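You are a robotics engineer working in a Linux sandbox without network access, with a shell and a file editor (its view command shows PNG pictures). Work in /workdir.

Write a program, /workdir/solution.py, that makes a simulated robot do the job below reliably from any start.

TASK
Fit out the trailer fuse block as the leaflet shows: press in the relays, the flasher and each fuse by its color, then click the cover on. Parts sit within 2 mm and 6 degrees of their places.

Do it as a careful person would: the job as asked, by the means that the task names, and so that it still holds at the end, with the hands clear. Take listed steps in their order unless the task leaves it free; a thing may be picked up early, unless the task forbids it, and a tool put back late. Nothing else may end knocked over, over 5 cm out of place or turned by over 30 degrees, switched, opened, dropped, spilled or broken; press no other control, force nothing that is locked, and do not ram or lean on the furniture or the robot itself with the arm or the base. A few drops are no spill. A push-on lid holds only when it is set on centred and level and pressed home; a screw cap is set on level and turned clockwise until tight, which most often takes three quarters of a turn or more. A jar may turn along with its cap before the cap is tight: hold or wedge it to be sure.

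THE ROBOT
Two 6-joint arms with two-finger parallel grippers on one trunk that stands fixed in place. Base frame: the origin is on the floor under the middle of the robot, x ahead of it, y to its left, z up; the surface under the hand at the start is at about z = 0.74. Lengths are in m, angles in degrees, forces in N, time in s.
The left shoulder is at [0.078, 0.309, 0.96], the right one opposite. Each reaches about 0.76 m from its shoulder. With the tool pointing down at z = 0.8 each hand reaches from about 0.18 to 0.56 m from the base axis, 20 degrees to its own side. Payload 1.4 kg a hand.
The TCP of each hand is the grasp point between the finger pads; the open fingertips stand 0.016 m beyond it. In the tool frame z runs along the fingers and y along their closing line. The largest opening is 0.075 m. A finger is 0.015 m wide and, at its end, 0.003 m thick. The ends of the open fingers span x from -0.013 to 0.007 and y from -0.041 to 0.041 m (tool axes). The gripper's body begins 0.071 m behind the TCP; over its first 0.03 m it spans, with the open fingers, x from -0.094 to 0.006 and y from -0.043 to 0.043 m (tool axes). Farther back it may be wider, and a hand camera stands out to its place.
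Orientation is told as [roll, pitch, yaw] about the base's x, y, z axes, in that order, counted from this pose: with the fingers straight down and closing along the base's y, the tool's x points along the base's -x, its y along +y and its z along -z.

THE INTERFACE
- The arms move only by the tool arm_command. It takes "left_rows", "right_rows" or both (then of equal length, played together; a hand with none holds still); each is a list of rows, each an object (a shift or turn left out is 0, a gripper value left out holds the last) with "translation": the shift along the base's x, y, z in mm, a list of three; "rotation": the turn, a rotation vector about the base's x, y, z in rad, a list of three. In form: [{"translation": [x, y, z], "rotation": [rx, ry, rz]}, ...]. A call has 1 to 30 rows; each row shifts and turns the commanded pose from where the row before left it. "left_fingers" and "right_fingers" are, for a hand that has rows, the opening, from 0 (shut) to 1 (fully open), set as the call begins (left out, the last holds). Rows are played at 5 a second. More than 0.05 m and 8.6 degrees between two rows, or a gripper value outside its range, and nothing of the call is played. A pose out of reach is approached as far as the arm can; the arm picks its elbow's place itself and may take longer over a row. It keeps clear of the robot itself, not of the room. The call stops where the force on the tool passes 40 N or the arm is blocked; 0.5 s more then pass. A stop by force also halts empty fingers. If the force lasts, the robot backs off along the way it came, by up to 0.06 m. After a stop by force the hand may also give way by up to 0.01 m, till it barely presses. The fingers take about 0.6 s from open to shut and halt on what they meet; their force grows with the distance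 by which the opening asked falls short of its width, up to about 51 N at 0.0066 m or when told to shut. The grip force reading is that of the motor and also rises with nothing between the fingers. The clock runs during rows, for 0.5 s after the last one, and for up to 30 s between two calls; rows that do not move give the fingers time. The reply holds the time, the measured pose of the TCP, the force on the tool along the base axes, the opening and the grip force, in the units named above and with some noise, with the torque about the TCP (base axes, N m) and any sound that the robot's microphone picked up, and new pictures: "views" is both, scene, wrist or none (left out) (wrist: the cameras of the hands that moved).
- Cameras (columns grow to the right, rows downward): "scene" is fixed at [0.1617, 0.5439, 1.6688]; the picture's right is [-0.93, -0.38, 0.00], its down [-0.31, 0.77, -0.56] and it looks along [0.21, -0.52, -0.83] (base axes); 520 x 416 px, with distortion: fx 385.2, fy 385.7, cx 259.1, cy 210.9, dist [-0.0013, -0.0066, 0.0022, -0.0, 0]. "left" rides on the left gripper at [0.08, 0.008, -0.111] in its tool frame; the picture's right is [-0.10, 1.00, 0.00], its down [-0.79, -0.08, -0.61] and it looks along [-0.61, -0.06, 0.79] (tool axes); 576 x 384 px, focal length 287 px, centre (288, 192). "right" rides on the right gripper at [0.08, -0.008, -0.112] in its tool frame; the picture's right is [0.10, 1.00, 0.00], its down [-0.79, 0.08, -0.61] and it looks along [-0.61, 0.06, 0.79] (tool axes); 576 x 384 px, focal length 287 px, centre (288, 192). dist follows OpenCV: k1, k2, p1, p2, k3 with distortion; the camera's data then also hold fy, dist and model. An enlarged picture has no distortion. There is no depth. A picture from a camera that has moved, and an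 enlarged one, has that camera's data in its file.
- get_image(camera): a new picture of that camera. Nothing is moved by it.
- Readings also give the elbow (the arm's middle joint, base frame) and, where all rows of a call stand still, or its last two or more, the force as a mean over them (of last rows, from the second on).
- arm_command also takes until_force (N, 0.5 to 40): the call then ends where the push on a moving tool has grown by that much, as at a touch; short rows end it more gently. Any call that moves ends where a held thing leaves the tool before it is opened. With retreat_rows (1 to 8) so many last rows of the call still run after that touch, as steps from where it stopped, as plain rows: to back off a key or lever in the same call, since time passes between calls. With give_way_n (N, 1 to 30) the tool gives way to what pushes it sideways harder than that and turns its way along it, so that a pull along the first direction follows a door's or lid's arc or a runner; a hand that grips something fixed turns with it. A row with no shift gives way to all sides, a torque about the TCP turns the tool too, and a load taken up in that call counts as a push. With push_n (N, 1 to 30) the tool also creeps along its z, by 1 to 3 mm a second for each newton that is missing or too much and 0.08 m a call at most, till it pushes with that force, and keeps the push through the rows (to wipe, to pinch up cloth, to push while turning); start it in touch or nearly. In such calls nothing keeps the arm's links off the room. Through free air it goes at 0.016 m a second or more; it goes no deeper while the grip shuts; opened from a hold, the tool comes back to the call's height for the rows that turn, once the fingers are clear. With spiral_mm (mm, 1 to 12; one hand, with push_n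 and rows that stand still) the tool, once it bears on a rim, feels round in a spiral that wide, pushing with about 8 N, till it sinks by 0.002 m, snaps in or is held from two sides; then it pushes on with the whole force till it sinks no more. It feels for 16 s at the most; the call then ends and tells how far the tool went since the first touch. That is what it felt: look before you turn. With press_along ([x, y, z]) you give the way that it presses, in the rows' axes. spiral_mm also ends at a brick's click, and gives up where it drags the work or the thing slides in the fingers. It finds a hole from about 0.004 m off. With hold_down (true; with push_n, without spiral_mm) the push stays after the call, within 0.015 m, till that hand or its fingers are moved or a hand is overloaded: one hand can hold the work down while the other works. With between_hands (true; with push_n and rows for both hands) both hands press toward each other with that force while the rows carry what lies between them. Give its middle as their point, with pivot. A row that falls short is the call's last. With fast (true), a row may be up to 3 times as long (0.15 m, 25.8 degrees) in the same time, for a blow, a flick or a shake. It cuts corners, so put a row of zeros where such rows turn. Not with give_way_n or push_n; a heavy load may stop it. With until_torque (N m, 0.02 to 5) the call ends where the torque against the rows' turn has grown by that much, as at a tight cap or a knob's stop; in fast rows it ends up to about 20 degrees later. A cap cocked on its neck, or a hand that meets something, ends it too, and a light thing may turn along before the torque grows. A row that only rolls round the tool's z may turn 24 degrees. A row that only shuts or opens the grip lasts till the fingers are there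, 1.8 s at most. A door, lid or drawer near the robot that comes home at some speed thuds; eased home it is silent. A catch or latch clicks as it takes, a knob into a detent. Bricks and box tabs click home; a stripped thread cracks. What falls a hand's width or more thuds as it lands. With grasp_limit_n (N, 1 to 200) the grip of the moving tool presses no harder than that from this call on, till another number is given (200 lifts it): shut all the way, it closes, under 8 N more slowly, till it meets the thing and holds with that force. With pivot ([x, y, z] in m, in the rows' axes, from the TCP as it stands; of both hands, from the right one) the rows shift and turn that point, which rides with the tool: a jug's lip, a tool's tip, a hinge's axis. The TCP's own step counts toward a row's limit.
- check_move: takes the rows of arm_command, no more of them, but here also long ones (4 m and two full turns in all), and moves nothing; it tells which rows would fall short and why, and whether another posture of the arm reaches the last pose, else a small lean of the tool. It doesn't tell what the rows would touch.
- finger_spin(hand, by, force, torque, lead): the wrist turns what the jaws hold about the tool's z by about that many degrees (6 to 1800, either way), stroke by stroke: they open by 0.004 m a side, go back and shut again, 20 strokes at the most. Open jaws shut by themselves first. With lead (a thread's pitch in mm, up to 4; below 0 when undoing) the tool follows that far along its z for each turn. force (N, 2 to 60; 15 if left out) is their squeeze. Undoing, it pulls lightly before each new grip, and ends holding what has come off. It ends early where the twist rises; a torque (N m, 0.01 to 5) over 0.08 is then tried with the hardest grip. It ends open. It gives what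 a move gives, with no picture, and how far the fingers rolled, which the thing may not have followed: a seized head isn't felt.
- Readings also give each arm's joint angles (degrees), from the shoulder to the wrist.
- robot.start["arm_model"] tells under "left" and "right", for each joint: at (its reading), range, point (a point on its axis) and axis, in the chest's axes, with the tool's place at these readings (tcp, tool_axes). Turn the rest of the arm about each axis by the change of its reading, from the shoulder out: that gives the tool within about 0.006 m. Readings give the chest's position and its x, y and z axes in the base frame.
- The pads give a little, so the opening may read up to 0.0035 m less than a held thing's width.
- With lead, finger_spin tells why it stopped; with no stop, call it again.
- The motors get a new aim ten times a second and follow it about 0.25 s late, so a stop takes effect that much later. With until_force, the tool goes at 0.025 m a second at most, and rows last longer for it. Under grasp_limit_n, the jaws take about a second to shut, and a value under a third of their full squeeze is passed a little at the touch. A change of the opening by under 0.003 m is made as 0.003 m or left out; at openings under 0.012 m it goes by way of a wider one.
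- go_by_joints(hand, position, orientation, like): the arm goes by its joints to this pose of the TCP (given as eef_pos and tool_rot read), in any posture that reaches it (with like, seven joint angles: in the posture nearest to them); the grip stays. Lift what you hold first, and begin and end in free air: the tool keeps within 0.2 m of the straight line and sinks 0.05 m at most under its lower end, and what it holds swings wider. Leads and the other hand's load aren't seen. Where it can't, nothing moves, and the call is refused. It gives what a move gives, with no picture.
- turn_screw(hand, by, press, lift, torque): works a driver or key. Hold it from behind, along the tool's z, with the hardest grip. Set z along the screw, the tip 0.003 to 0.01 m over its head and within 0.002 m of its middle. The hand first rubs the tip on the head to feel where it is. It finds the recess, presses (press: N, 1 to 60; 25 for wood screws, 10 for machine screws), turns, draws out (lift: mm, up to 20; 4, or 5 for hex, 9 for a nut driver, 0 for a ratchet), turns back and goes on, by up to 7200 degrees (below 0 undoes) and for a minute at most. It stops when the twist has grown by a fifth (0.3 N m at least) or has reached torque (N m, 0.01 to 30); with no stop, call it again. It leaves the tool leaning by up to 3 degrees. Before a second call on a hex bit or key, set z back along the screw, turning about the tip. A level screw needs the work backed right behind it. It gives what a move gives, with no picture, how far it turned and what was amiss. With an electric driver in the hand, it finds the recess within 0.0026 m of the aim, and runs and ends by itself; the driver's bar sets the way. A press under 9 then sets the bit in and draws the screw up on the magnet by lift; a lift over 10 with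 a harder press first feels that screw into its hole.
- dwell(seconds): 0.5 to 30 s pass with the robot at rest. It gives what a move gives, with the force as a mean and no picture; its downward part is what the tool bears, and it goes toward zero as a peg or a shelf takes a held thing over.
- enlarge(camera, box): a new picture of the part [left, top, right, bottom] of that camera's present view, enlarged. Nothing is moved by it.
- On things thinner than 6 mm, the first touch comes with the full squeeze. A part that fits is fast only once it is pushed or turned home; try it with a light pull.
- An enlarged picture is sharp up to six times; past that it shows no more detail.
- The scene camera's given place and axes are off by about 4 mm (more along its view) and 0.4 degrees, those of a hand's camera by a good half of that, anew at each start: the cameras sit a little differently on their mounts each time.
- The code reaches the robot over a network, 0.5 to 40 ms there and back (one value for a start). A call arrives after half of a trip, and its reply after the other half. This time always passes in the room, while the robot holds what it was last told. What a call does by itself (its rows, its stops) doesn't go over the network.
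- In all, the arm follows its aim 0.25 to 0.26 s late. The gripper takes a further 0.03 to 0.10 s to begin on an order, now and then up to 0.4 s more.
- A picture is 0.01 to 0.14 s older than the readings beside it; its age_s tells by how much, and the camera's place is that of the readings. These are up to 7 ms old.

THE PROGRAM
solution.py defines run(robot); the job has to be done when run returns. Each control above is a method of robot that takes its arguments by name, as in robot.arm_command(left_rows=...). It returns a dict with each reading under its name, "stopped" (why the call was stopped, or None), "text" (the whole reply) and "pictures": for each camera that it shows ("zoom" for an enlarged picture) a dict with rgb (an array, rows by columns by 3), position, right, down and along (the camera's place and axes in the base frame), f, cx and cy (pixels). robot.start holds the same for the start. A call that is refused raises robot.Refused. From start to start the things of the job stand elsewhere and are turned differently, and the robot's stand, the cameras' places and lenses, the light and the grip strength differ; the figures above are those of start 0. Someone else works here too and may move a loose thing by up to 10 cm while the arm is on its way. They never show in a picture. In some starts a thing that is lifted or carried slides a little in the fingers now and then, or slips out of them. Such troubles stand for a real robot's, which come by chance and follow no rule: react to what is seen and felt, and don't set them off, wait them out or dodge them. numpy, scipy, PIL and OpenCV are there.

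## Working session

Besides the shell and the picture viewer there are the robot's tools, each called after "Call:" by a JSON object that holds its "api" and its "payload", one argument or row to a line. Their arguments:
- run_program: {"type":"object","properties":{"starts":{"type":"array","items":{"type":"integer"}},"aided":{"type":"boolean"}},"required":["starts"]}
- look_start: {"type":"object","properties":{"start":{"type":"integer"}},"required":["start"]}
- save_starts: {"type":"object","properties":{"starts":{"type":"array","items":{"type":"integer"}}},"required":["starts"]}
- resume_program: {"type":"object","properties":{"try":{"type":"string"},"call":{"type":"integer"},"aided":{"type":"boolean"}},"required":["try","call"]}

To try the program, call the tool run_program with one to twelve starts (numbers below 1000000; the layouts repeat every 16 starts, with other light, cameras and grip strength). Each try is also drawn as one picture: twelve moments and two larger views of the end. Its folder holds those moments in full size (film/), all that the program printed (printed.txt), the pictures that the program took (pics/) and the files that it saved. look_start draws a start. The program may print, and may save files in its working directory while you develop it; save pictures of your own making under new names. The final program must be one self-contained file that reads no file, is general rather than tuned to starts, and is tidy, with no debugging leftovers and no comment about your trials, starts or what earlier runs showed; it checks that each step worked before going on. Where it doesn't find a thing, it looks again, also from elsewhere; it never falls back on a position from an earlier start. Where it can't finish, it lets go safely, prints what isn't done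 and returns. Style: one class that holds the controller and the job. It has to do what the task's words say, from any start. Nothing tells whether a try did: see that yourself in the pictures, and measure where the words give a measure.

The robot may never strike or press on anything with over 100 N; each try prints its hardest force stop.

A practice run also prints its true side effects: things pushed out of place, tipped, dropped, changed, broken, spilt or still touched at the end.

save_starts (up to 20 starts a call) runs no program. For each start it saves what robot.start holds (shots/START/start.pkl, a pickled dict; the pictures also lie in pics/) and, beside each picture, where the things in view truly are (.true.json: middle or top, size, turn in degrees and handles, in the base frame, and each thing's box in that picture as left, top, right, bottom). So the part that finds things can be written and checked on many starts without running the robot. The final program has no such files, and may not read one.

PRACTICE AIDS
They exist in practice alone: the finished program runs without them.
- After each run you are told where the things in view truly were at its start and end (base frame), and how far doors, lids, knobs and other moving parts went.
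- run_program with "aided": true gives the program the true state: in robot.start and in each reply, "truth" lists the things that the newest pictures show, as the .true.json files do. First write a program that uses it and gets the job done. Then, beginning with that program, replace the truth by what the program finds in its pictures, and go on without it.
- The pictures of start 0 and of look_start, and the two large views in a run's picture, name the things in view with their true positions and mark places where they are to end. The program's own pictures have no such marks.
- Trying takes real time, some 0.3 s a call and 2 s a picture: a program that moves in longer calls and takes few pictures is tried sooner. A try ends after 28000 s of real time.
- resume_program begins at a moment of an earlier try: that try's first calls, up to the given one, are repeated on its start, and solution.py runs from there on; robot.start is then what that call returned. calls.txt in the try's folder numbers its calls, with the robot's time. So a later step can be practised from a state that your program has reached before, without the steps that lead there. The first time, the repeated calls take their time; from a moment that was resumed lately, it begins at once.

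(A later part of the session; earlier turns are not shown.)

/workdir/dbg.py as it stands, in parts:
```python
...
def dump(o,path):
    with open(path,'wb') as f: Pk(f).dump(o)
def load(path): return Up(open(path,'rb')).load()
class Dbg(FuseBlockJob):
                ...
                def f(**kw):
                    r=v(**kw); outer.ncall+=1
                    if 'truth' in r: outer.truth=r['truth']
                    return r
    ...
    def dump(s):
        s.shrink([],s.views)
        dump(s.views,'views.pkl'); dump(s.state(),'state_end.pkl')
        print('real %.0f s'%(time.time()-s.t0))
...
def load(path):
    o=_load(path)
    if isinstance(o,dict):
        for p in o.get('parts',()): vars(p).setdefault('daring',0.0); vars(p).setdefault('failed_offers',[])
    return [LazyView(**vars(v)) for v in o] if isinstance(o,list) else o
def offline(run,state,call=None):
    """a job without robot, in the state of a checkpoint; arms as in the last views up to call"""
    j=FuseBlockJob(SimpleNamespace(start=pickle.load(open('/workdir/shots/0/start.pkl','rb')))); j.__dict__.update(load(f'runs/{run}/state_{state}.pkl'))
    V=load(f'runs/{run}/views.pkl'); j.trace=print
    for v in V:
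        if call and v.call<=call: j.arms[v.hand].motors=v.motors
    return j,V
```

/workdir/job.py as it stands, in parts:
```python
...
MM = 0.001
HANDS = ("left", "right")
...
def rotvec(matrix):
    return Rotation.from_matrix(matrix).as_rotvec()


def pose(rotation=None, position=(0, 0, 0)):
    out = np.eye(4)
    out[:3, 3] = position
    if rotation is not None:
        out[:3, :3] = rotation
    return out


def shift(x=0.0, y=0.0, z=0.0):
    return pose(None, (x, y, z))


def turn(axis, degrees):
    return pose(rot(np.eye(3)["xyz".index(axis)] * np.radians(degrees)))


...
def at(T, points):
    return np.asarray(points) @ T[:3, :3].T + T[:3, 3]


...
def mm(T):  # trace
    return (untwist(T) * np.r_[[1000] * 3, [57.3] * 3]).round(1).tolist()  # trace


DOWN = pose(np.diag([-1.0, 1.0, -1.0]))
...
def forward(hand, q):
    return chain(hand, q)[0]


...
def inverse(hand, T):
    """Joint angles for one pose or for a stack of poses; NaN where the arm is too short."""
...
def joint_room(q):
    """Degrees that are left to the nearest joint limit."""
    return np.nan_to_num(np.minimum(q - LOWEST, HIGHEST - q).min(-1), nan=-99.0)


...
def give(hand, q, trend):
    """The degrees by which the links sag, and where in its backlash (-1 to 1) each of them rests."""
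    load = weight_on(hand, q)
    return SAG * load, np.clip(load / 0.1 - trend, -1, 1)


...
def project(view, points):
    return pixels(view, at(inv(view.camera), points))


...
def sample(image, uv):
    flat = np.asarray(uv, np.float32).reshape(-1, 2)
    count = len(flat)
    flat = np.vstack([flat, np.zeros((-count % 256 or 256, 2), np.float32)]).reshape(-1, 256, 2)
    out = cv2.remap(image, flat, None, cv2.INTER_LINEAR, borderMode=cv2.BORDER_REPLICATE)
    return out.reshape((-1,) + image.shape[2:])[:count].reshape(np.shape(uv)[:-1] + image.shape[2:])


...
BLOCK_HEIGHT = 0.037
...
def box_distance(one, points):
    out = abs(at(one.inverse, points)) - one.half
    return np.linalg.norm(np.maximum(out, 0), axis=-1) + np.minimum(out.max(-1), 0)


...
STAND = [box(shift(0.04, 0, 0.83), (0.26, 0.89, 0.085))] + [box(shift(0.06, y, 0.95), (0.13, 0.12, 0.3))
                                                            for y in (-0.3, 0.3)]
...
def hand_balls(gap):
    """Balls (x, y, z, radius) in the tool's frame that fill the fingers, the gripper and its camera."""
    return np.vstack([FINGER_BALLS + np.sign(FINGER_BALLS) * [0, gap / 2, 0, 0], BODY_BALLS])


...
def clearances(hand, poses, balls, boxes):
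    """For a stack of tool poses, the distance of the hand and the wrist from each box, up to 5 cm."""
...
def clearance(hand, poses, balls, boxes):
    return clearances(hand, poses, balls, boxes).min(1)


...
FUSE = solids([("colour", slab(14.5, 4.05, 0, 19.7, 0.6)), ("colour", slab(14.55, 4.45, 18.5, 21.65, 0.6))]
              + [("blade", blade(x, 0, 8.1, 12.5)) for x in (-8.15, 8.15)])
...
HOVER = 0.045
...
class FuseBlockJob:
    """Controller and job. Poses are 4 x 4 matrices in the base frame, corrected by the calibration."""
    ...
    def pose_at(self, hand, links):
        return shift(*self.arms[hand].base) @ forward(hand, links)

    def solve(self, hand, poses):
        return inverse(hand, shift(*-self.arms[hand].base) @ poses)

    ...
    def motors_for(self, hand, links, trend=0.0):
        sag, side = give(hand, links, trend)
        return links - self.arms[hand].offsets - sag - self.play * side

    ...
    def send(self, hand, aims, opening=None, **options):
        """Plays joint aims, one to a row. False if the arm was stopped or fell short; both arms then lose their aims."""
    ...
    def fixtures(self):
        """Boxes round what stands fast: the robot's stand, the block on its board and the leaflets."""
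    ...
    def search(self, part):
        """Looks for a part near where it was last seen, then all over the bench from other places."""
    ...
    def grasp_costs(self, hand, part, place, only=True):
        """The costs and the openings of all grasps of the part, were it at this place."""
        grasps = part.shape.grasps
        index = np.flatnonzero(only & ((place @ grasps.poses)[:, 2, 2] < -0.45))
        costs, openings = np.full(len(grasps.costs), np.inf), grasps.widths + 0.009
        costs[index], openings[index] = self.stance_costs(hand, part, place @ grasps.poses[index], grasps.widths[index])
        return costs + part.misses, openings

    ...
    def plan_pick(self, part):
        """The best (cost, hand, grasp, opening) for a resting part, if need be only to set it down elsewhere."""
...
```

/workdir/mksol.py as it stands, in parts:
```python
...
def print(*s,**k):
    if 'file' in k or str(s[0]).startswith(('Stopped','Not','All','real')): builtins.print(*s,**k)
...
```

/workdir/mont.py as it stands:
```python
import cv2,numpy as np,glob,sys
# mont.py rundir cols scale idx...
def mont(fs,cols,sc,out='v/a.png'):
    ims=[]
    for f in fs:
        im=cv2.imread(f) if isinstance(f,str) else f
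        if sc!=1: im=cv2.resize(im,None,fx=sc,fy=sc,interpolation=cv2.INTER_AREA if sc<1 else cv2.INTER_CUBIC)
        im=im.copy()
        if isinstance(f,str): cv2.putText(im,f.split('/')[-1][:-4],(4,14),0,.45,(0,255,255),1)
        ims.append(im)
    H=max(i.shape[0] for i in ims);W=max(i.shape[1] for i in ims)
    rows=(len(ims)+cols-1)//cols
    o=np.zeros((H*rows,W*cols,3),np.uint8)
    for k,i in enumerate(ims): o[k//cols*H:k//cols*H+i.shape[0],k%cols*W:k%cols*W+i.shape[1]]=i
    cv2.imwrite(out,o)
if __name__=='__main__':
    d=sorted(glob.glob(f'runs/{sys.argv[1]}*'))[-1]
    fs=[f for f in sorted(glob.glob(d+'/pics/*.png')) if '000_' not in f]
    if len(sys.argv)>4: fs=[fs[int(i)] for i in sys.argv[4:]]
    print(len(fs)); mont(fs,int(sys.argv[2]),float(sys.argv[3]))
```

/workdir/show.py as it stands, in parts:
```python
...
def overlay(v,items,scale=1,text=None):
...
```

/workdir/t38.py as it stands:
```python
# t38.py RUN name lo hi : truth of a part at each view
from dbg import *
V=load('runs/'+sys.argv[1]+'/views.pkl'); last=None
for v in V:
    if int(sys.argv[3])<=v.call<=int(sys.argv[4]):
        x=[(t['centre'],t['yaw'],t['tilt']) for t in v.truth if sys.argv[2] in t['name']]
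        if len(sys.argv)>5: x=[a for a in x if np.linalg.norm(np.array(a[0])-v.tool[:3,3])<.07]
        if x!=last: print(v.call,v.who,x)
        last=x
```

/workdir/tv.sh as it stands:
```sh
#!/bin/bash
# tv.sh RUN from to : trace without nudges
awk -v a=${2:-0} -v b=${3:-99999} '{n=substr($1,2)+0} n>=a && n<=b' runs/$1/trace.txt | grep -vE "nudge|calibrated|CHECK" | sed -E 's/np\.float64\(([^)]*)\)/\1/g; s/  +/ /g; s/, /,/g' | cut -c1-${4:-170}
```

View /workdir/runs/029_start92/film.png

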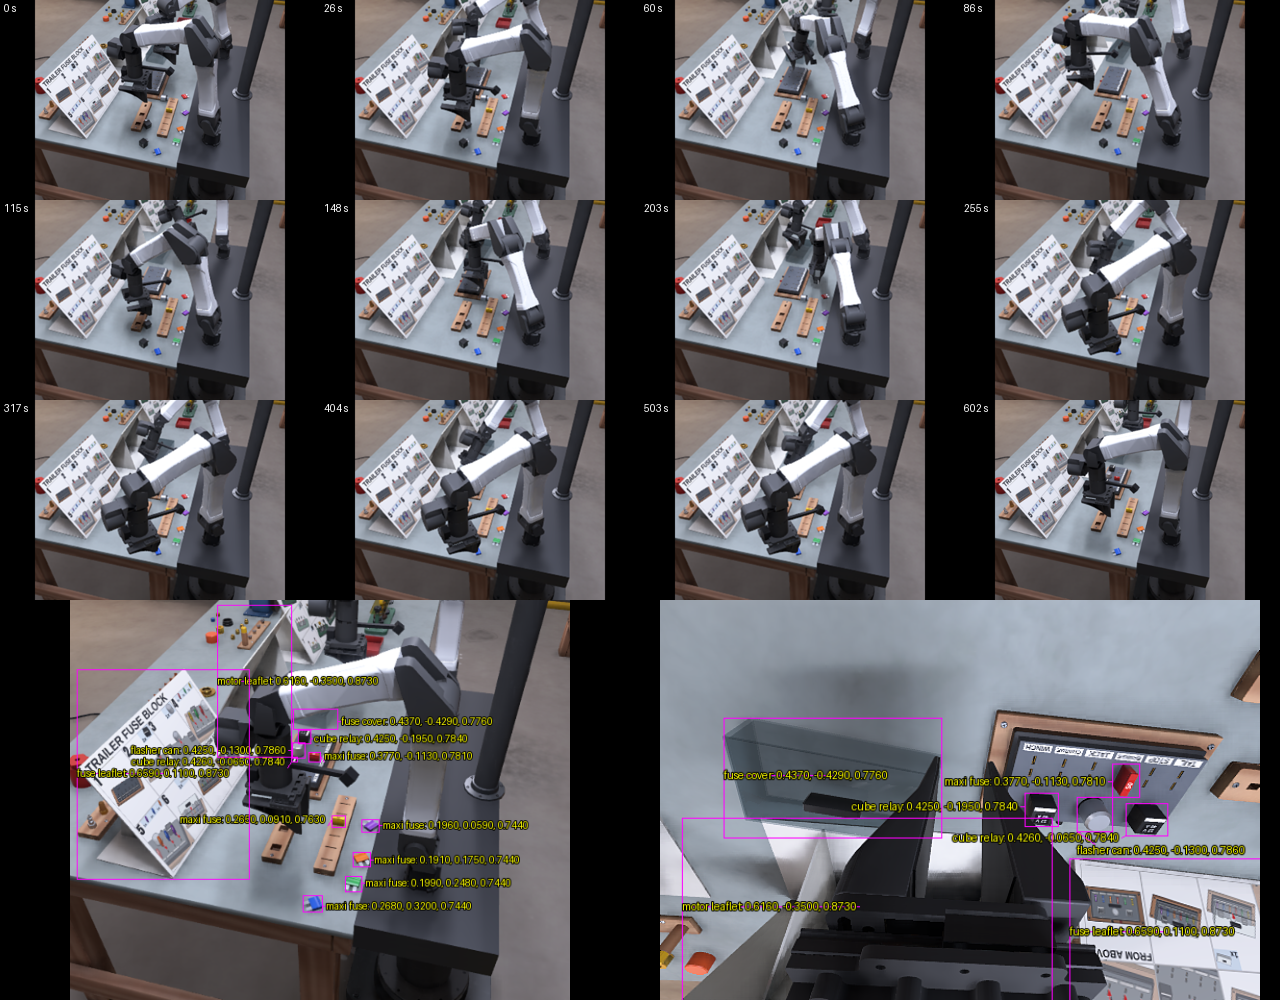

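```bash
cd /workdir && export OMP_NUM_THREADS=1; ./tv.sh 029_start85 537 760 150 | grep -v "nudge\|travel\|fresh" | awk '!/approach/ || /approach [a-z]* 0 /' | head -120; python3 t38.py 029_start85 fuse 540 760 near
```

```text
#537 t588.2 seated? yellow fuse (0.79,[-0.1,-0.2,0.5,-0.6,0.2,-0.1])
#537 t588.2 plan purple fuse 0.2 right 118 [180. 20. 0. 8. 0.] 0.0229
#539 t591.5 sight purple fuse right (0.69,[-0.5,0.2,0.3,-0.5,0.2,-0.0])
#541 t592.7 sight purple fuse right (0.7,[1.5,1.0,-1.9,-0.3,0.1,0.2])
#544 t594.2 sight purple fuse right (0.57,[-1.8,-1.6,1.4,-0.6,0.0,0.1])
#547 t596.7 approach right 0 [-0.5 -0.9 -0.5]
#548 t597.8 shut right 0.0082 off [-0.8,0.8,-0.2,-0.2,0.1,-0.1]
#550 t599.8 rise 0.0035 [ 6.8 4. -30. ] 0.008
#551 t604.7 rise 0.0068 [ 2.8 0.6 -21.4] 0.008
#552 t609.4 rise 0.0106 [ 2.7 1.6 -15.7] 0.0079
#556 t613.0 SETBACK purple fuse it is wedged fast
#556 t613.0 plan purple fuse 0.2 right 118 [180. 20. 0. 8. 0.] 0.0229
#558 t615.4 sight purple fuse right (0.68,[1.5,1.4,1.3,-3.3,0.1,-0.5])
#560 t617.3 sight purple fuse right (0.72,[-1.4,-0.3,2.8,-0.8,0.1,0.0])
#563 t618.8 sight purple fuse right (0.7,[1.1,0.0,-1.3,-0.3,0.1,0.1])
#566 t621.0 approach right 0 [ 0.4 -0. -0.3]
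#567 t622.1 shut right 0.008 off [0.3,0.1,-0.4,0.1,0.1,-0.2]
#569 t624.2 rise 0.0036 [ 5.2 3.3 -29.7] 0.008
#570 t628.9 rise 0.0058 [ 4.3 1.7 -20.2] 0.008
#571 t633.6 rise 0.009 [ 3.9 2. -17.6] 0.0079
#572 t638.4 rise 0.0125 [ 3.5 2.2 -15.5] 0.0078
#576 t642.0 SETBACK purple fuse it is wedged fast
#576 t642.0 plan purple fuse 0.2 right 118 [180. 20. 0. 8. 0.] 0.0229
#578 t644.1 sight purple fuse right (0.61,[0.8,1.5,3.0,-3.6,0.0,-0.4])
#580 t646.0 sight purple fuse right (0.7,[-1.4,-1.6,3.3,-2.0,0.2,0.1])
#584 t648.2 sight purple fuse right None
#588 t651.1 approach right 0 [-1.7 -1.9 -3.1]
#589 t651.8 approach right 0 [ 2. 0.6 -0.2]
#590 t652.6 approach right 0 [-0.7 -0.4 -0.8]
#591 t653.7 shut right 0.008 off [-0.9,0.4,-0.4,-0.1,-0.2,0.2]
#593 t655.8 rise 0.0036 [ 5.4 4.9 -32.4] 0.008
#594 t660.5 rise 0.0045 [ 4.8 4. -20.4] 0.008
#595 t665.2 rise 0.0067 [ 3.4 2.7 -19.4] 0.0079
#596 t669.9 rise 0.0076 [ 2.3 3. -18. ] 0.0079
#597 t674.6 rise 0.0084 [ 2.4 3.2 -19.7] 0.0079
#598 t679.3 rise 0.009 [ 2.6 2.2 -19.9] 0.0079
#599 t684.0 rise 0.0096 [ 3.1 1.5 -18.6] 0.0079
#600 t688.8 rise 0.0103 [ 2.7 3. -17.4] 0.0079
#605 t697.1 SETBACK purple fuse it is wedged fast
#605 t697.1 plan purple fuse 0.2 right 118 [180. 20. 0. 8. 0.] 0.0229
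#607 t699.9 sight purple fuse right None
#610 t702.7 identify purple fuse right [0.38 0.006 0.781] None
#610 t702.7 SETBACK purple fuse it isn't where it was seen
#619 t712.6 identify purple fuse right [ 0.45 -0.022 0.758] (0.77,[439.9,-21.9,743.5,68.7,68.4,72.1])
#619 t712.6 plan purple fuse 6.0 left 215 [270. 115. 0. 7. 0.] 0.0431
#622 t724.6 sight purple fuse left (0.68,[-1.0,-1.8,0.3,-1.7,-1.1,-1.0])
#624 t726.7 sight purple fuse left (0.7,[0.2,1.2,-1.4,0.7,0.6,0.5])
#627 t728.2 sight purple fuse left (0.64,[-0.3,-0.1,0.4,0.1,0.1,0.1])
#629 t729.7 approach left 0 [ 1.1 -0.2 10.6]
#630 t730.4 approach left 0 [ 0.7 -0.6 10.6]
#631 t731.1 approach left 0 [ 0.9 -0.8 10.6]
#633 t733.3 SETBACK purple fuse the grasp missed
#633 t733.3 plan purple fuse 6.9 left 215 [270. 115. 0. 7. 0.] 0.0431
#635 t735.9 sight purple fuse left (0.64,[0.6,-0.4,-0.4,-0.9,0.1,-0.3])
#637 t737.3 sight purple fuse left (0.68,[-0.5,-0.1,-0.2,-0.2,-0.1,0.1])
#641 t739.6 sight purple fuse left (0.6,[0.6,-1.4,0.6,0.2,0.4,-0.1])
#644 t741.8 approach left 0 [ 1.9 -1.8 11.2]
#645 t742.5 approach left 0 [ 1.9 -1.8 11.1]
#646 t743.2 approach left 0 [ 2.1 -1.9 11.2]
#648 t745.5 SETBACK purple fuse the grasp missed
#648 t745.5 plan purple fuse 7.8 left 215 [270. 115. 0. 7. 0.] 0.0431
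#650 t747.9 sight purple fuse left (0.66,[-0.1,-1.7,-1.6,-0.6,-0.1,-0.0])
#652 t749.8 sight purple fuse left (0.63,[-0.9,-0.0,3.5,-1.1,-0.6,-0.5])
#656 t752.0 sight purple fuse left (0.59,[-1.0,0.7,0.8,-0.2,0.1,-0.2])
#659 t754.2 approach left 0 [-1.4 4.3 -0.5]
#660 t755.0 approach left 0 [-2.2 3.6 -0.6]
#661 t755.7 approach left 0 [-2.1 3.6 0.6]
#663 t757.7 SETBACK purple fuse the grasp missed
#663 t757.7 plan purple fuse 9.7 left 218 [270. 125. -1. 7. 0.] 0.0431
#665 t760.9 sight purple fuse left (0.62,[0.6,0.1,-0.8,-1.2,0.3,-0.5])
#667 t762.6 sight purple fuse left (0.67,[0.2,-0.9,-0.4,0.3,0.7,0.4])
#671 t765.0 sight purple fuse left (0.63,[-0.1,-1.6,-0.4,0.5,0.2,0.1])
#672 t765.8 approach left 0 [ 2.9 -2.2 12.2]
#673 t766.5 approach left 0 [ 3. -1.7 12. ]
#674 t767.2 approach left 0 [ 3. -1.5 11.8]
#676 t769.5 SETBACK purple fuse the grasp missed
#676 t769.5 plan purple fuse 9.9 left 215 [270. 115. 0. 7. 0.] 0.0431
#678 t773.2 sight purple fuse left (0.65,[0.6,-0.2,-1.1,-0.8,-0.3,-0.1])
#680 t775.1 sight purple fuse left (0.64,[-0.3,-1.2,1.1,-0.6,0.4,0.4])
#684 t777.8 sight purple fuse left (0.61,[0.0,-1.2,-0.7,0.9,0.1,0.1])
#687 t780.0 approach left 0 [ 4.7 -1.6 12.3]
#688 t780.6 approach left 0 [ 4.6 -1.6 12.3]
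#689 t781.4 approach left 0 [ 4.6 -1.6 12.3]
#691 t783.6 SETBACK purple fuse the grasp missed
#691 t783.6 plan purple fuse 10.7 left 212 [270. 105. 1. 7. 0.] 0.0431
#693 t787.1 sight purple fuse left (0.64,[-0.2,-1.6,0.4,-1.6,-1.4,-1.1])
#695 t789.1 sight purple fuse left (0.69,[0.4,2.1,0.1,0.1,0.5,0.2])
#699 t791.4 sight purple fuse left (0.64,[0.3,-0.3,0.0,-0.0,-0.1,0.0])
#702 t793.6 approach left 0 [-2.8 0.3 8.6]
#703 t794.3 approach left 0 [-2.7 -0. 8.5]
#704 t795.0 approach left 0 [-2.9 0.1 8.5]
#706 t797.3 SETBACK purple fuse the grasp missed
#706 t797.3 plan purple fuse 11.4 left 221 [270. 135. -2. 7. 0.] 0.0431
#708 t801.8 sight purple fuse left (0.67,[0.6,-1.4,2.1,-0.4,-0.3,-0.8])
#710 t803.7 sight purple fuse left (0.49,[-2.7,1.4,2.1,1.8,-0.4,0.1])
#714 t806.0 sight purple fuse left (0.53,[-2.9,0.6,0.2,0.6,0.1,-0.3])
#718 t808.2 sight purple fuse left (0.57,[0.2,-0.3,-0.7,0.5,0.4,-0.3])
#722 t810.4 sight purple fuse left (0.57,[-0.2,-1.7,1.6,0.3,1.0,0.3])
#723 t811.1 approach left 0 [-1.5 5.3 6.1]
#724 t811.9 approach left 0 [-1.3 5.2 6.2]
#725 t812.6 approach left 0 [-1.6 4.8 6.2]
#727 t814.6 SETBACK purple fuse the grasp missed
#727 t814.6 plan purple fuse 13.3 left 221 [270. 135. -2. 7. 0.] 0.0381
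#729 t817.8 sight purple fuse left (0.63,[2.1,-0.2,-0.6,-0.3,3.4,-0.2])
#730 t819.2 stopped left stopped in row 1 (left hand): the force on the tool passed its limit at 40 N (the readings are from after the stop); the comm
#733 t822.0 SETBACK purple fuse the grasp missed
#733 t822.0 plan purple fuse 13.7 left 221 [270. 135. -2. 7. 0.] 0.0381
#735 t824.5 sight purple fuse left (0.67,[1.1,-3.0,1.0,-0.3,-1.5,-0.4])
#737 t826.4 sight purple fuse left (0.67,[-2.5,2.5,1.8,0.6,0.4,-0.2])
#741 t829.2 sight purple fuse left None
#745 t831.6 sight purple fuse left None
#746 t832.3 approach left 0 [-0. 2.7 3.3]
#747 t833.0 approach left 0 [-0.2 3.5 1.8]
#748 t833.7 approach left 0 [0.2 3.1 2. ]
#749 t834.8 shut left 0.0278 off [1.6,-2.8,1.1,0.8,0.4,-0.3]
#751 t836.9 rise 0.0535 [ 0. 0.5 -1. ] 0.0278
#752 t836.9 hold left (0.53,[-1.1,-0.1,16.1,-0.1,0.5,0.3]) (0.55,[-1.3,-0.0,17.6,0.3,12.3,-0.3])
#752 t836.9 meeting 1.7 (array([ 0.,20.,0.,8.,0.]),[435.0,120.0,840.0,-32.6,-62.4,-77.3])
#754 t842.6 hold left None (0.56,[-2.5,0.2,19.6,0.5,11.9,-0.5])
#758 t850.2 sight purple fuse right (0.53,[0.3,3.9,-4.2,-1.1,-0.1,-0.3])
541 sight [([0.383, 0.005, 0.763], -85.0, 0)]
558 sight [([0.383, 0.003, 0.765], -85.0, 4)]
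578 sight [([0.383, 0.002, 0.767], -85.0, 6)]
607 sight []
622 sight [([0.446, -0.027, 0.744], 1.0, 88)]
652 sight [([0.447, -0.027, 0.744], 1.0, 88)]
710 sight [([0.45, -0.028, 0.744], 5.0, 88)]
714 sight [([0.452, -0.029, 0.744], 5.0, 88)]
737 sight [([0.454, -0.03, 0.744], 6.0, 88)]
741 sight [([0.455, -0.028, 0.744], 4.0, 88)]
752 check_hold [([0.461, -0.036, 0.797], -39.0, 87)]
754 check_hold [([0.443, 0.105, 0.82], -45.0, 71)]
758 sight [([0.443, 0.105, 0.819], -45.0, 71)]
```

```bash
cd /workdir && export OMP_NUM_THREADS=1; cat > t45.py <<'E'
from dbg import *
from show import overlay,mont
run=sys.argv[1]; j,V=offline(run,'bench'); ims=[]
print(mm(j.block),[mm(r.pose) for r in j.racks])
for c in map(int,sys.argv[2:]):
    v=[v for v in V if v.call==c][0]; f=getattr(v,'fit',None)
    im=overlay(v,[(v.shape,f.pose)] if f else [],1,'%d %s'%(c,v.who)); im=np.ascontiguousarray(im)
    for b in j.racks+j.fixtures()[3:5]:
        P=project(v,at(b.pose,np.array([[1,1,1],[1,-1,1],[-1,-1,1],[-1,1,1]])*b.half))
        if abs(P).max()<1e4: cv2.polylines(im,[P.astype(np.int32)],True,(255,0,255),1)
    ims.append(im)
mont(ims,3,.7)
E
python3 t45.py 029_start85 607 619 622 627 671 714; cat show.py
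```

```text
[496.8, -176.0, 776.7, 0.0, 0.0, 0.2] [[361.9, 63.6, 748.7, 0.0, 0.0, 0.2], [481.8, 90.0, 748.7, 0.0, 0.0, 0.2]]
import sys; sys.path.insert(0,'/workdir')
from job import *
from mont import mont
import pickle
np.set_printoptions(precision=3,suppress=True,linewidth=200)
def overlay(v,items,scale=1,text=None):
    im=cv2.resize(v.rgb[...,::-1],None,fx=scale,fy=scale,interpolation=cv2.INTER_CUBIC).copy()
    for k,(shape,T) in enumerate(items):
        if T is None: continue
        s=outline(shape,at(inv(T),v.camera[:3,3]),screens_in(v,T))
        for u in (project(v,at(T,s.points))+.5)*scale-.5:
            if abs(u).max()<5000: cv2.circle(im,(int(u[0]*16),int(u[1]*16)),16,[(0,255,0),(255,0,255),(0,255,255),(255,255,0)][k%4],-1,cv2.LINE_AA,4)
    if text: cv2.putText(im,text,(4,18),0,.55,(0,255,255),2)
    return im
```

View /workdir/v/a.png

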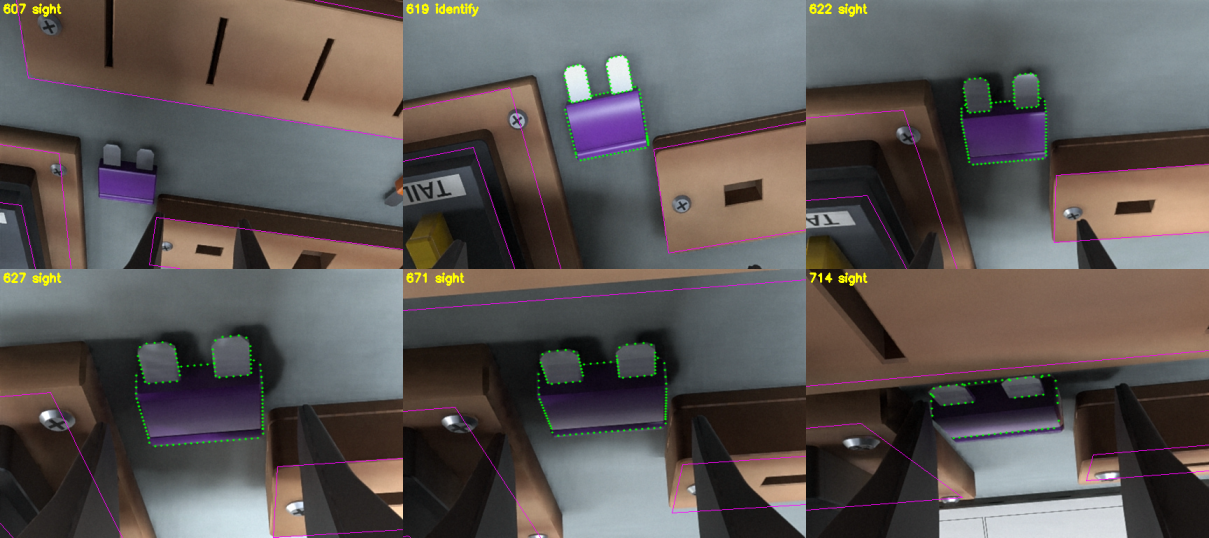

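```bash
cd /workdir && export OMP_NUM_THREADS=1; cat > t46.py <<'E'
from dbg import *
from show import mont
ims=[]
for run in('029_start85','029_start90'):
  j,V=offline(run,'bench')
  S=[v for v in V if v.who=='learn_arm' and v.f<300]
  for v in (S[1],S[4],S[8]):
    g=np.mgrid[.1:-.1:-.0005,.15:-.15:-.0005,0:1].transpose(1,2,3,0)[:,:,0]+[0,0,float(sys.argv[1])*MM-BLOCK_HEIGHT]
    cam=j.pose_at(v.hand,v.motors+j.arms[v.hand].offsets+give(v.hand,v.motors,v.trend)[0]+j.play*give(v.hand,v.motors,v.trend)[1])@j.arms[v.hand].mount
    v.camera=cam
    im=np.ascontiguousarray(sample(v.rgb,project(v,at(j.block,g)))[...,::-1])
    for hx,hy,c in((67.5,122.5,(255,0,255)),(75,130,(0,255,0))):
        cv2.rectangle(im,(int(300-2*hy),int(200-2*hx)),(int(300+2*hy),int(200+2*hx)),c,1)
    ims.append(im)
mont(ims,3,.75)
E
python3 t46.py 13; grep -n "0.135\|0.245\|0.074\|0.128" src/*.py; ./tv.sh 029_start85 599 607 200
```

```text
src/a_geometry.py:94:LINKS = np.array([[0.02, 0, 0], [0, 0, 0.264], [0.245, 0, 0.06], [0.074, 0, 0], [0, 0, 0], [0.1663, 0, -0.044]])
src/f_bench.py:66:ON_BOARD = (abs(CHART[..., 0]) < 0.074) & (abs(CHART[..., 1]) < 0.128)
src/n_cal.py:6:        boxes = STAND + [box(ground, (0.135, 0.245, 0.026)), block_box(self.block),
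src/n_cal.py:7:                         box(ground @ shift(0.26, -0.23, 0.135), (0.2, 0.44, 0.28))]
#599 t684.0 rise 0.0096 [ 3.1 1.5 -18.6] 0.0079
#600 t688.8 rise 0.0103 [ 2.7 3. -17.4] 0.0079
#605 t697.1 SETBACK purple fuse it is wedged fast
#605 t697.1 plan purple fuse 0.2 right 118 [180. 20. 0. 8. 0.] 0.0229
#605 t697.1 travel right [0.374 0.005 0.838] ways 1 rows 1 spare 0.009 0.022 True
#607 t699.9 sight purple fuse right None
#607 t699.9 fresh None
#607 t699.9 travel right [0.391 0.005 0.876] ways 1 rows 4 spare 0.024 0.022 True
```

View /workdir/v/a.png

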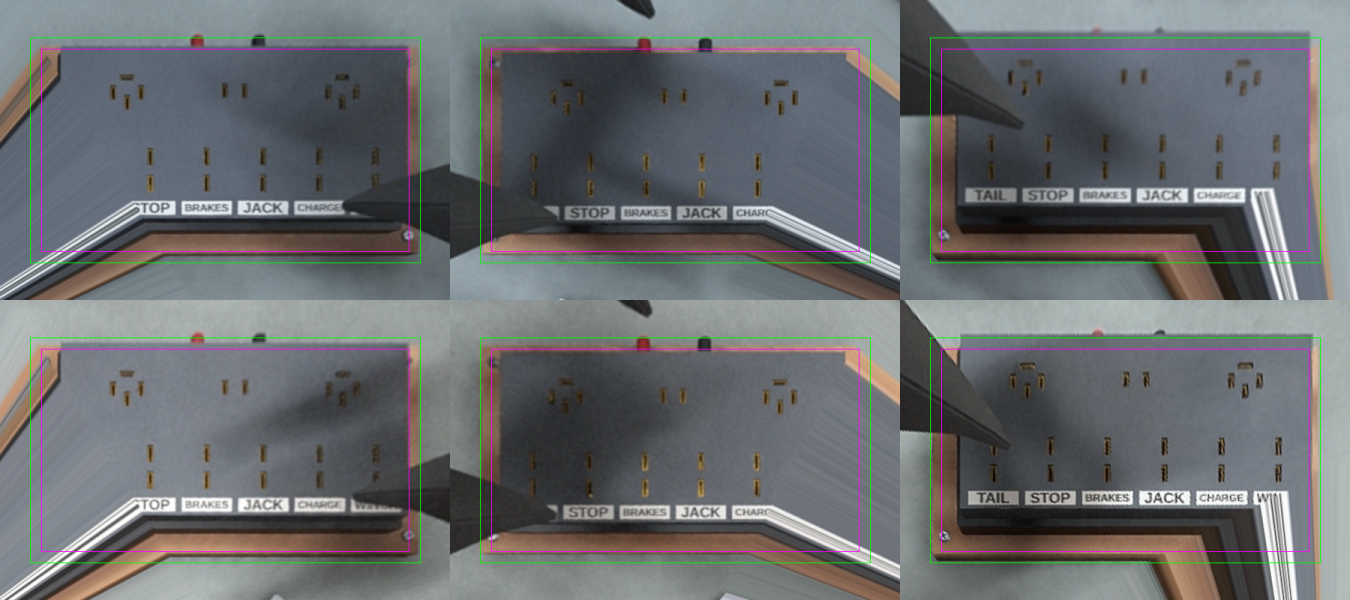

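```bash
cd /workdir && cat > solution.py <<'E'
import sys; sys.path.insert(0,'/workdir')
from dbg import *
import re
def run(robot):
    j=FuseBlockJob(robot); rng=np.random.default_rng(0); out=[]
    hand='left'; now=forward(hand,j.arms[hand].motors); gap=.075
    for gap in (.075,.04):
      if gap<.07: j.send(hand,[j.arms[hand].motors]*3,gap); now=forward(hand,j.arms[hand].aim)
      n=0
      while n<110:
        T=shift(.17,rng.uniform(-.05,.36),rng.choice([.758,.78,.803]))@turn('z',rng.uniform(-180,180))@turn('y',rng.uniform(-45,45))@turn('x',rng.uniform(-10,10))@DOWN
        xs=np.arange(0,.17,.005); P=np.array([shift(x)@T for x in xs]); c=clearance(hand,P,hand_balls(gap),STAND)
        if c[-1]<.04: continue
        hi=np.argmax(c>.04); lo=max(np.argmax(c>-.02)-1,0)
        if c[lo]>-.005 or joint_room(inverse(hand,P[lo:hi+1])).min()<1: continue
        n+=1; A,B=P[hi],P[lo]; up=shift(z=.08)@A
        rows=[]; last=now
        for G in(up,A,B):
            rows.append(dict(translation=((G-last)[:3,3]*1000).tolist(),rotation=rotvec(G[:3,:3]@last[:3,:3].T).tolist())); last=G
        try: t=robot.check_move(left_rows=rows)['text']
        except robot.Refused as e: t='REF '+str(e)
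        out.append((gap,A,B,t))
    pickle.dump(out,open('probe.pkl','wb'))
    for o in out[:4]: print(o[3][:400])
E
```

```text
(no output)
```

Call:
{"api": "run_program", "payload": {
  "starts": [12],
  "aided": true
}}

```text
start 12: the program ran to its end; ended at 4 s after 222 calls; force stops 0; side effects: none; picture: runs/030_start12/film.png
truly, at the start (base frame, m): maxi fuse middle [0.265, 0.091, 0.763], turned -90.0 degrees; maxi fuse middle [0.199, 0.248, 0.744], turned 85.0 degrees; maxi fuse middle [0.213, -0.059, 0.744], turned -142.0 degrees; maxi fuse middle [0.191, 0.175, 0.744], turned 125.0 degrees; maxi fuse middle [0.268, 0.32, 0.744], turned 34.0 degrees; maxi fuse middle [0.196, 0.059, 0.744], turned -35.0 degrees; cube relay middle [0.326, 0.291, 0.754], turned -120.0 degrees; cube relay middle [0.345, 0.187, 0.758], turned 138.0 degrees; flasher can middle [0.309, -0.008, 0.755], turned 86.0 degrees; fuse cover middle [0.437, -0.429, 0.776], turned -96.0 degrees; fuse leaflet middle [0.659, 0.11, 0.873], turned -93.0 degrees
truly, at the end (base frame, m): maxi fuse middle [0.265, 0.091, 0.763], turned -90.0 degrees; maxi fuse middle [0.199, 0.248, 0.744], turned 85.0 degrees; maxi fuse middle [0.213, -0.059, 0.744], turned -142.0 degrees; maxi fuse middle [0.191, 0.175, 0.744], turned 125.0 degrees; maxi fuse middle [0.268, 0.32, 0.744], turned 34.0 degrees; maxi fuse middle [0.196, 0.059, 0.744], turned -35.0 degrees; cube relay middle [0.326, 0.291, 0.754], turned -120.0 degrees; cube relay middle [0.345, 0.187, 0.758], turned 138.0 degrees; flasher can middle [0.309, -0.008, 0.755], turned 86.0 degrees; fuse cover middle [0.437, -0.429, 0.776], turned -96.0 degrees; fuse leaflet middle [0.659, 0.11, 0.873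], turned -93.0 degrees
left hand would fall short: row 3 (row 3: the arm would meet the robot's body; short by 0.023 m and 0.0 degrees; no clear posture reaches the last pose from here)
left hand would fall short: row 3 (row 3: the arm would meet the robot's body; short by 0.023 m and 0.0 degrees; no clear posture reaches the last pose from here; it does with the tool turned by [11.0, 23.0, 16.0] degrees about the base axes)
left hand would fall short: row 3 (row 3: the arm would meet the robot's body; short by 0.022 m and 0.0 degrees; no clear posture reaches the last pose from here)
left hand would fall short: row 3 (row 3: the arm would meet the robot's body; short by 0.026 m and 0.0 degrees; no clear posture reaches the last pose from here)
```

```bash
cd /workdir && export OMP_NUM_THREADS=1; cat > t47.py <<'E'
from dbg import *
import re
O=pickle.load(open('runs/030_start12/probe.pkl','rb')); R=[]
for gap,A,B,t in O:
    if 'row 1' in t or 'row 2' in t or t.startswith('REF'): continue
    m=re.search(r'short by ([0-9.]+) m',t); s=float(m.group(1)) if m else 0
    T=shift(s)@B; balls=hand_balls(gap); c=clearances('left',T[None],balls,STAND)[0]
    d=np.min([box_distance(b,at(T,balls[:,:3]))-balls[:,3] for b in STAND],0); k=d.argmin()
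    R.append((c.min()*1000,c.argmin(),gap,s*1000,*(balls[k]*1000),d[k]*1000,*T[:3,3],*T[:3,0]))
R=np.array(R); print(len(R),np.percentile(R[:,0],[0,10,50,90,100]))
np.set_printoptions(precision=2)
o=R[np.argsort(-R[:,0])]; print(o[:22]); print(o[-12:])
E
python3 t47.py
```

```text
126 [-24.3701 -16.8938  -4.277    0.9678   2.9869]
[[  2.99   0.     0.04  27.     2.49 -24.07 -10.     4.07   2.99   0.2    0.28   0.78  -0.49   0.87   0.09]
 [  1.99   0.     0.04  23.    -0.03  29.95 -66.     9.95   1.99   0.2    0.12   0.78  -0.37  -0.89   0.27]
 [  1.74   0.     0.04  26.     2.49 -24.07 -10.     4.07   1.74   0.2    0.33   0.78  -0.46   0.88   0.13]
 [  1.53   0.     0.04  26.    -8.   -30.   -86.    16.     1.53   0.21   0.33   0.8   -0.37   0.77   0.51]
 [  1.53   0.     0.04  22.   -88.   -29.95 -66.     9.95   1.53   0.24   0.13   0.76   0.48   0.84  -0.27]
 [  1.5    0.     0.07  26.    -0.03  47.45 -66.     9.95   1.5    0.21   0.35   0.78  -0.56  -0.78   0.29]
 [  1.44   0.     0.04  24.    -0.03 -29.95 -66.     9.95   1.44   0.2    0.29   0.8   -0.47   0.88  -0.03]
 [  1.41   0.     0.07  25.    -0.03  47.45 -66.     9.95   1.41   0.23   0.2    0.76  -0.35  -0.85   0.4 ]
 [  1.29   0.     0.07  25.   -88.   -45.77 -50.     8.27   1.29   0.25   0.16   0.76   0.52   0.75  -0.42]
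 [  1.17   0.     0.07  22.    -0.03  47.45 -66.     9.95   1.17   0.23   0.3    0.78  -0.28  -0.9   -0.32]
 [  1.12   0.     0.04  21.     1.59  26.17 -30.     6.17   1.12   0.19   0.07   0.76  -0.3   -0.73   0.62]
 [  1.06   0.     0.04  25.    -8.    30.   -86.    16.     1.06   0.2    0.35   0.76  -0.49  -0.78   0.4 ]
 [  0.98   0.     0.04  22.     1.59 -26.17 -30.     6.17   0.98   0.19   0.27   0.76  -0.26   0.75   0.61]
 [  0.96   0.     0.07  21.    -0.03  47.45 -66.     9.95   0.96   0.22   0.34   0.76  -0.15  -0.71   0.69]
 [  0.93   0.     0.07  21.    -0.03  47.45 -66.     9.95   0.93   0.22   0.13   0.78  -0.48  -0.79   0.38]
 [  0.78   0.     0.04  25.    -0.03  29.95 -66.     9.95   0.78   0.21   0.33   0.8   -0.39  -0.9   -0.21]
 [  0.69   0.     0.07  21.   -88.   -47.45 -66.     9.95   0.69   0.27   0.21   0.8    0.5    0.82   0.27]
 [  0.65   0.     0.07  23.    -0.03 -47.45 -66.     9.95   0.65   0.22   0.27   0.76  -0.05   0.85  -0.52]
 [  0.62   0.     0.04  26.    -8.   -30.   -86.    16.     0.62   0.21   0.28   0.8   -0.5    0.83   0.26]
 [  0.6    0.     0.07  27.    -0.03 -47.45 -66.     9.95   0.6    0.22   0.3    0.8   -0.14   0.91   0.39]
 [  0.6    0.     0.07  23.   -88.   -47.45 -66.     9.95   0.6    0.27   0.25   0.8    0.38   0.75   0.54]
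 [  0.48   0.     0.07  21.   -88.   -47.45 -66.     9.95   0.48   0.25   0.16   0.76   0.39   0.87  -0.32]]
[[ -20.4     0.      0.07    3.    -44.      0.   -166.     48.    -20.4     0.26    0.32    0.78    0.35   -0.74    0.58]
 [ -20.88    0.      0.04    0.     88.      0.   -120.     24.    -20.88    0.26    0.22    0.78   -0.77    0.58   -0.27]
 [ -20.91    2.      0.07    0.     88.      0.   -120.     24.    -20.91    0.22    0.24    0.78   -0.97    0.25    0.01]
 [ -21.53    0.      0.07    0.    -44.      0.   -166.     48.    -21.53    0.25    0.33    0.76    0.36   -0.73    0.58]
 [ -21.94    0.      0.04    0.    -44.      0.   -166.     48.    -21.94    0.25    0.3     0.76    0.25    0.69    0.68]
 [ -22.04    0.      0.04    0.     88.      0.   -120.     24.    -22.04    0.25    0.2     0.8    -0.38    0.6    -0.71]
 [ -22.17    0.      0.07    0.    -44.      0.   -166.     48.    -22.17    0.27    0.36    0.78    0.31    0.68    0.66]
 [ -22.27    2.      0.04    0.     88.      0.   -120.     24.    -22.27    0.22    0.22    0.8    -0.84    0.49   -0.23]
 [ -22.8     2.      0.07    0.     88.      0.   -120.     24.    -22.8     0.2     0.31    0.76   -0.99   -0.05    0.15]
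 [ -23.22    2.      0.07    0.     88.      0.   -120.     24.    -23.22    0.22    0.26    0.8    -0.88    0.44   -0.16]
 [ -24.17    2.      0.07    0.     88.      0.   -120.     24.    -24.17    0.22    0.25    0.8    -0.98   -0.16   -0.06]
 [ -24.37    2.      0.04    0.     88.      0.   -120.     24.    -24.37    0.18    0.29    0.76   -0.93   -0.27    0.24]]
```

```bash
cd /workdir && export OMP_NUM_THREADS=1; cat > t48.py <<'E'
from dbg import *
j,V=offline('029_start92','red',437)
p=j.parts[4]; g=FUSE.grasps; k=[i for i,n in enumerate(g.names) if tuple(n[[0,1,4]])==(90,-110,8)][0]
for h in (0,HOVER):
    T=shift(z=h)@p.pose@g.poses[k]; q=j.solve('left',T); N=forward('left',j.motors_for('left',q))
    print(clearance('left',np.array([T,N]),hand_balls(.043),STAND),q)
print(j.arms['left'].offsets,j.arms['left'].base,j.arms['left'].friction)
for p in j.parts[4:9]:
    t=time.time(); c,h,k,o=j.plan_pick(p); print(p.name,mm(p.pose),round(c,1),h,g.names[k],o,'%.1fs'%(time.time()-t))
    for hand in HANDS:
        c,o=j.grasp_costs(hand,p,p.pose); print('  ',hand,[(g.names[i].astype(int).tolist(),c[i].round(1).item()) for i in np.argsort(c+g.costs)[:4] if np.isfinite(c[i])],np.isfinite(c).sum())
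E
python3 t48.py
```

```text
[ 0.0001 -0.0037] [-13.2083  17.7224 152.8179  24.0254  74.0386  67.549 ]
[ 0.0005 -0.0027] [-13.2083   5.1865 150.3855  38.9937  74.0386  67.549 ]
[-0.3172 -0.8199 -0.5497  0.02   -2.2302  2.2418] [-0.0036  0.0092 -0.0066] [[0.494  0.4432 0.6633 0.9583 1.0209 1.3297]
 [0.6383 0.3359 0.3603 0.9036 1.0012 0.9728]]
green fuse [198.0, 258.3, 744.5, 89.9, -4.5, -4.5] 9.5 left [  90. -110.    2.    7.    8.] 0.0431 2.0s
   left [([90, -110, 2, 7, 8], 2.6)] 1
   right [] 0
yellow fuse [263.2, 94.5, 757.8, -0.0, -0.0, -1.3] 1.2 right [0. 0. 0. 8. 0.] 0.0229 1.8s
   left [([0, 0, 0, 8, 0], 0.1), ([0, -15, 0, 8, 0], 0.2), ([270, 20, 0, 8, 0], 0.1), ([270, 10, 0, 8, 0], 0.1)] 13
   right [([0, 0, 0, 8, 0], 0.2), ([180, 10, 0, 8, 0], 1.9), ([0, -15, 0, 8, 0], 0.4), ([90, 20, 0, 8, 0], 0.1)] 10Traceback (most recent call last):
  File "/workdir/t48.py", line 9, in <module>
    t=time.time(); c,h,k,o=j.plan_pick(p); print(p.name,mm(p.pose),round(c,1),h,g.names[k],o,'%.1fs'%(time.time()-t))
                           ~~~~~~~~~~~^^^
  File "/workdir/job.py", line 1654, in plan_pick
    best = route(part.pose)
  File "/workdir/job.py", line 1598, in route
    costs, openings = self.grasp_costs("right", part, place, np.isfinite(seat_costs))
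                      ~~~~~~~~~~~~~~~~^^^^^^^^^^^^^^^^^^^^^^^^^^^^^^^^^^^^^^^^^^^^^^^
  File "/workdir/job.py", line 1538, in grasp_costs
    index = np.flatnonzero(only & ((place @ grasps.poses)[:, 2, 2] < -0.45))
                                    ~~~~~~^~~~~~~~~~~~~~
ValueError: matmul: Input operand 0 does not have enough dimensions (has 0, gufunc core with signature (n?,k),(k,m?)->(n?,m?) requires 1)
```

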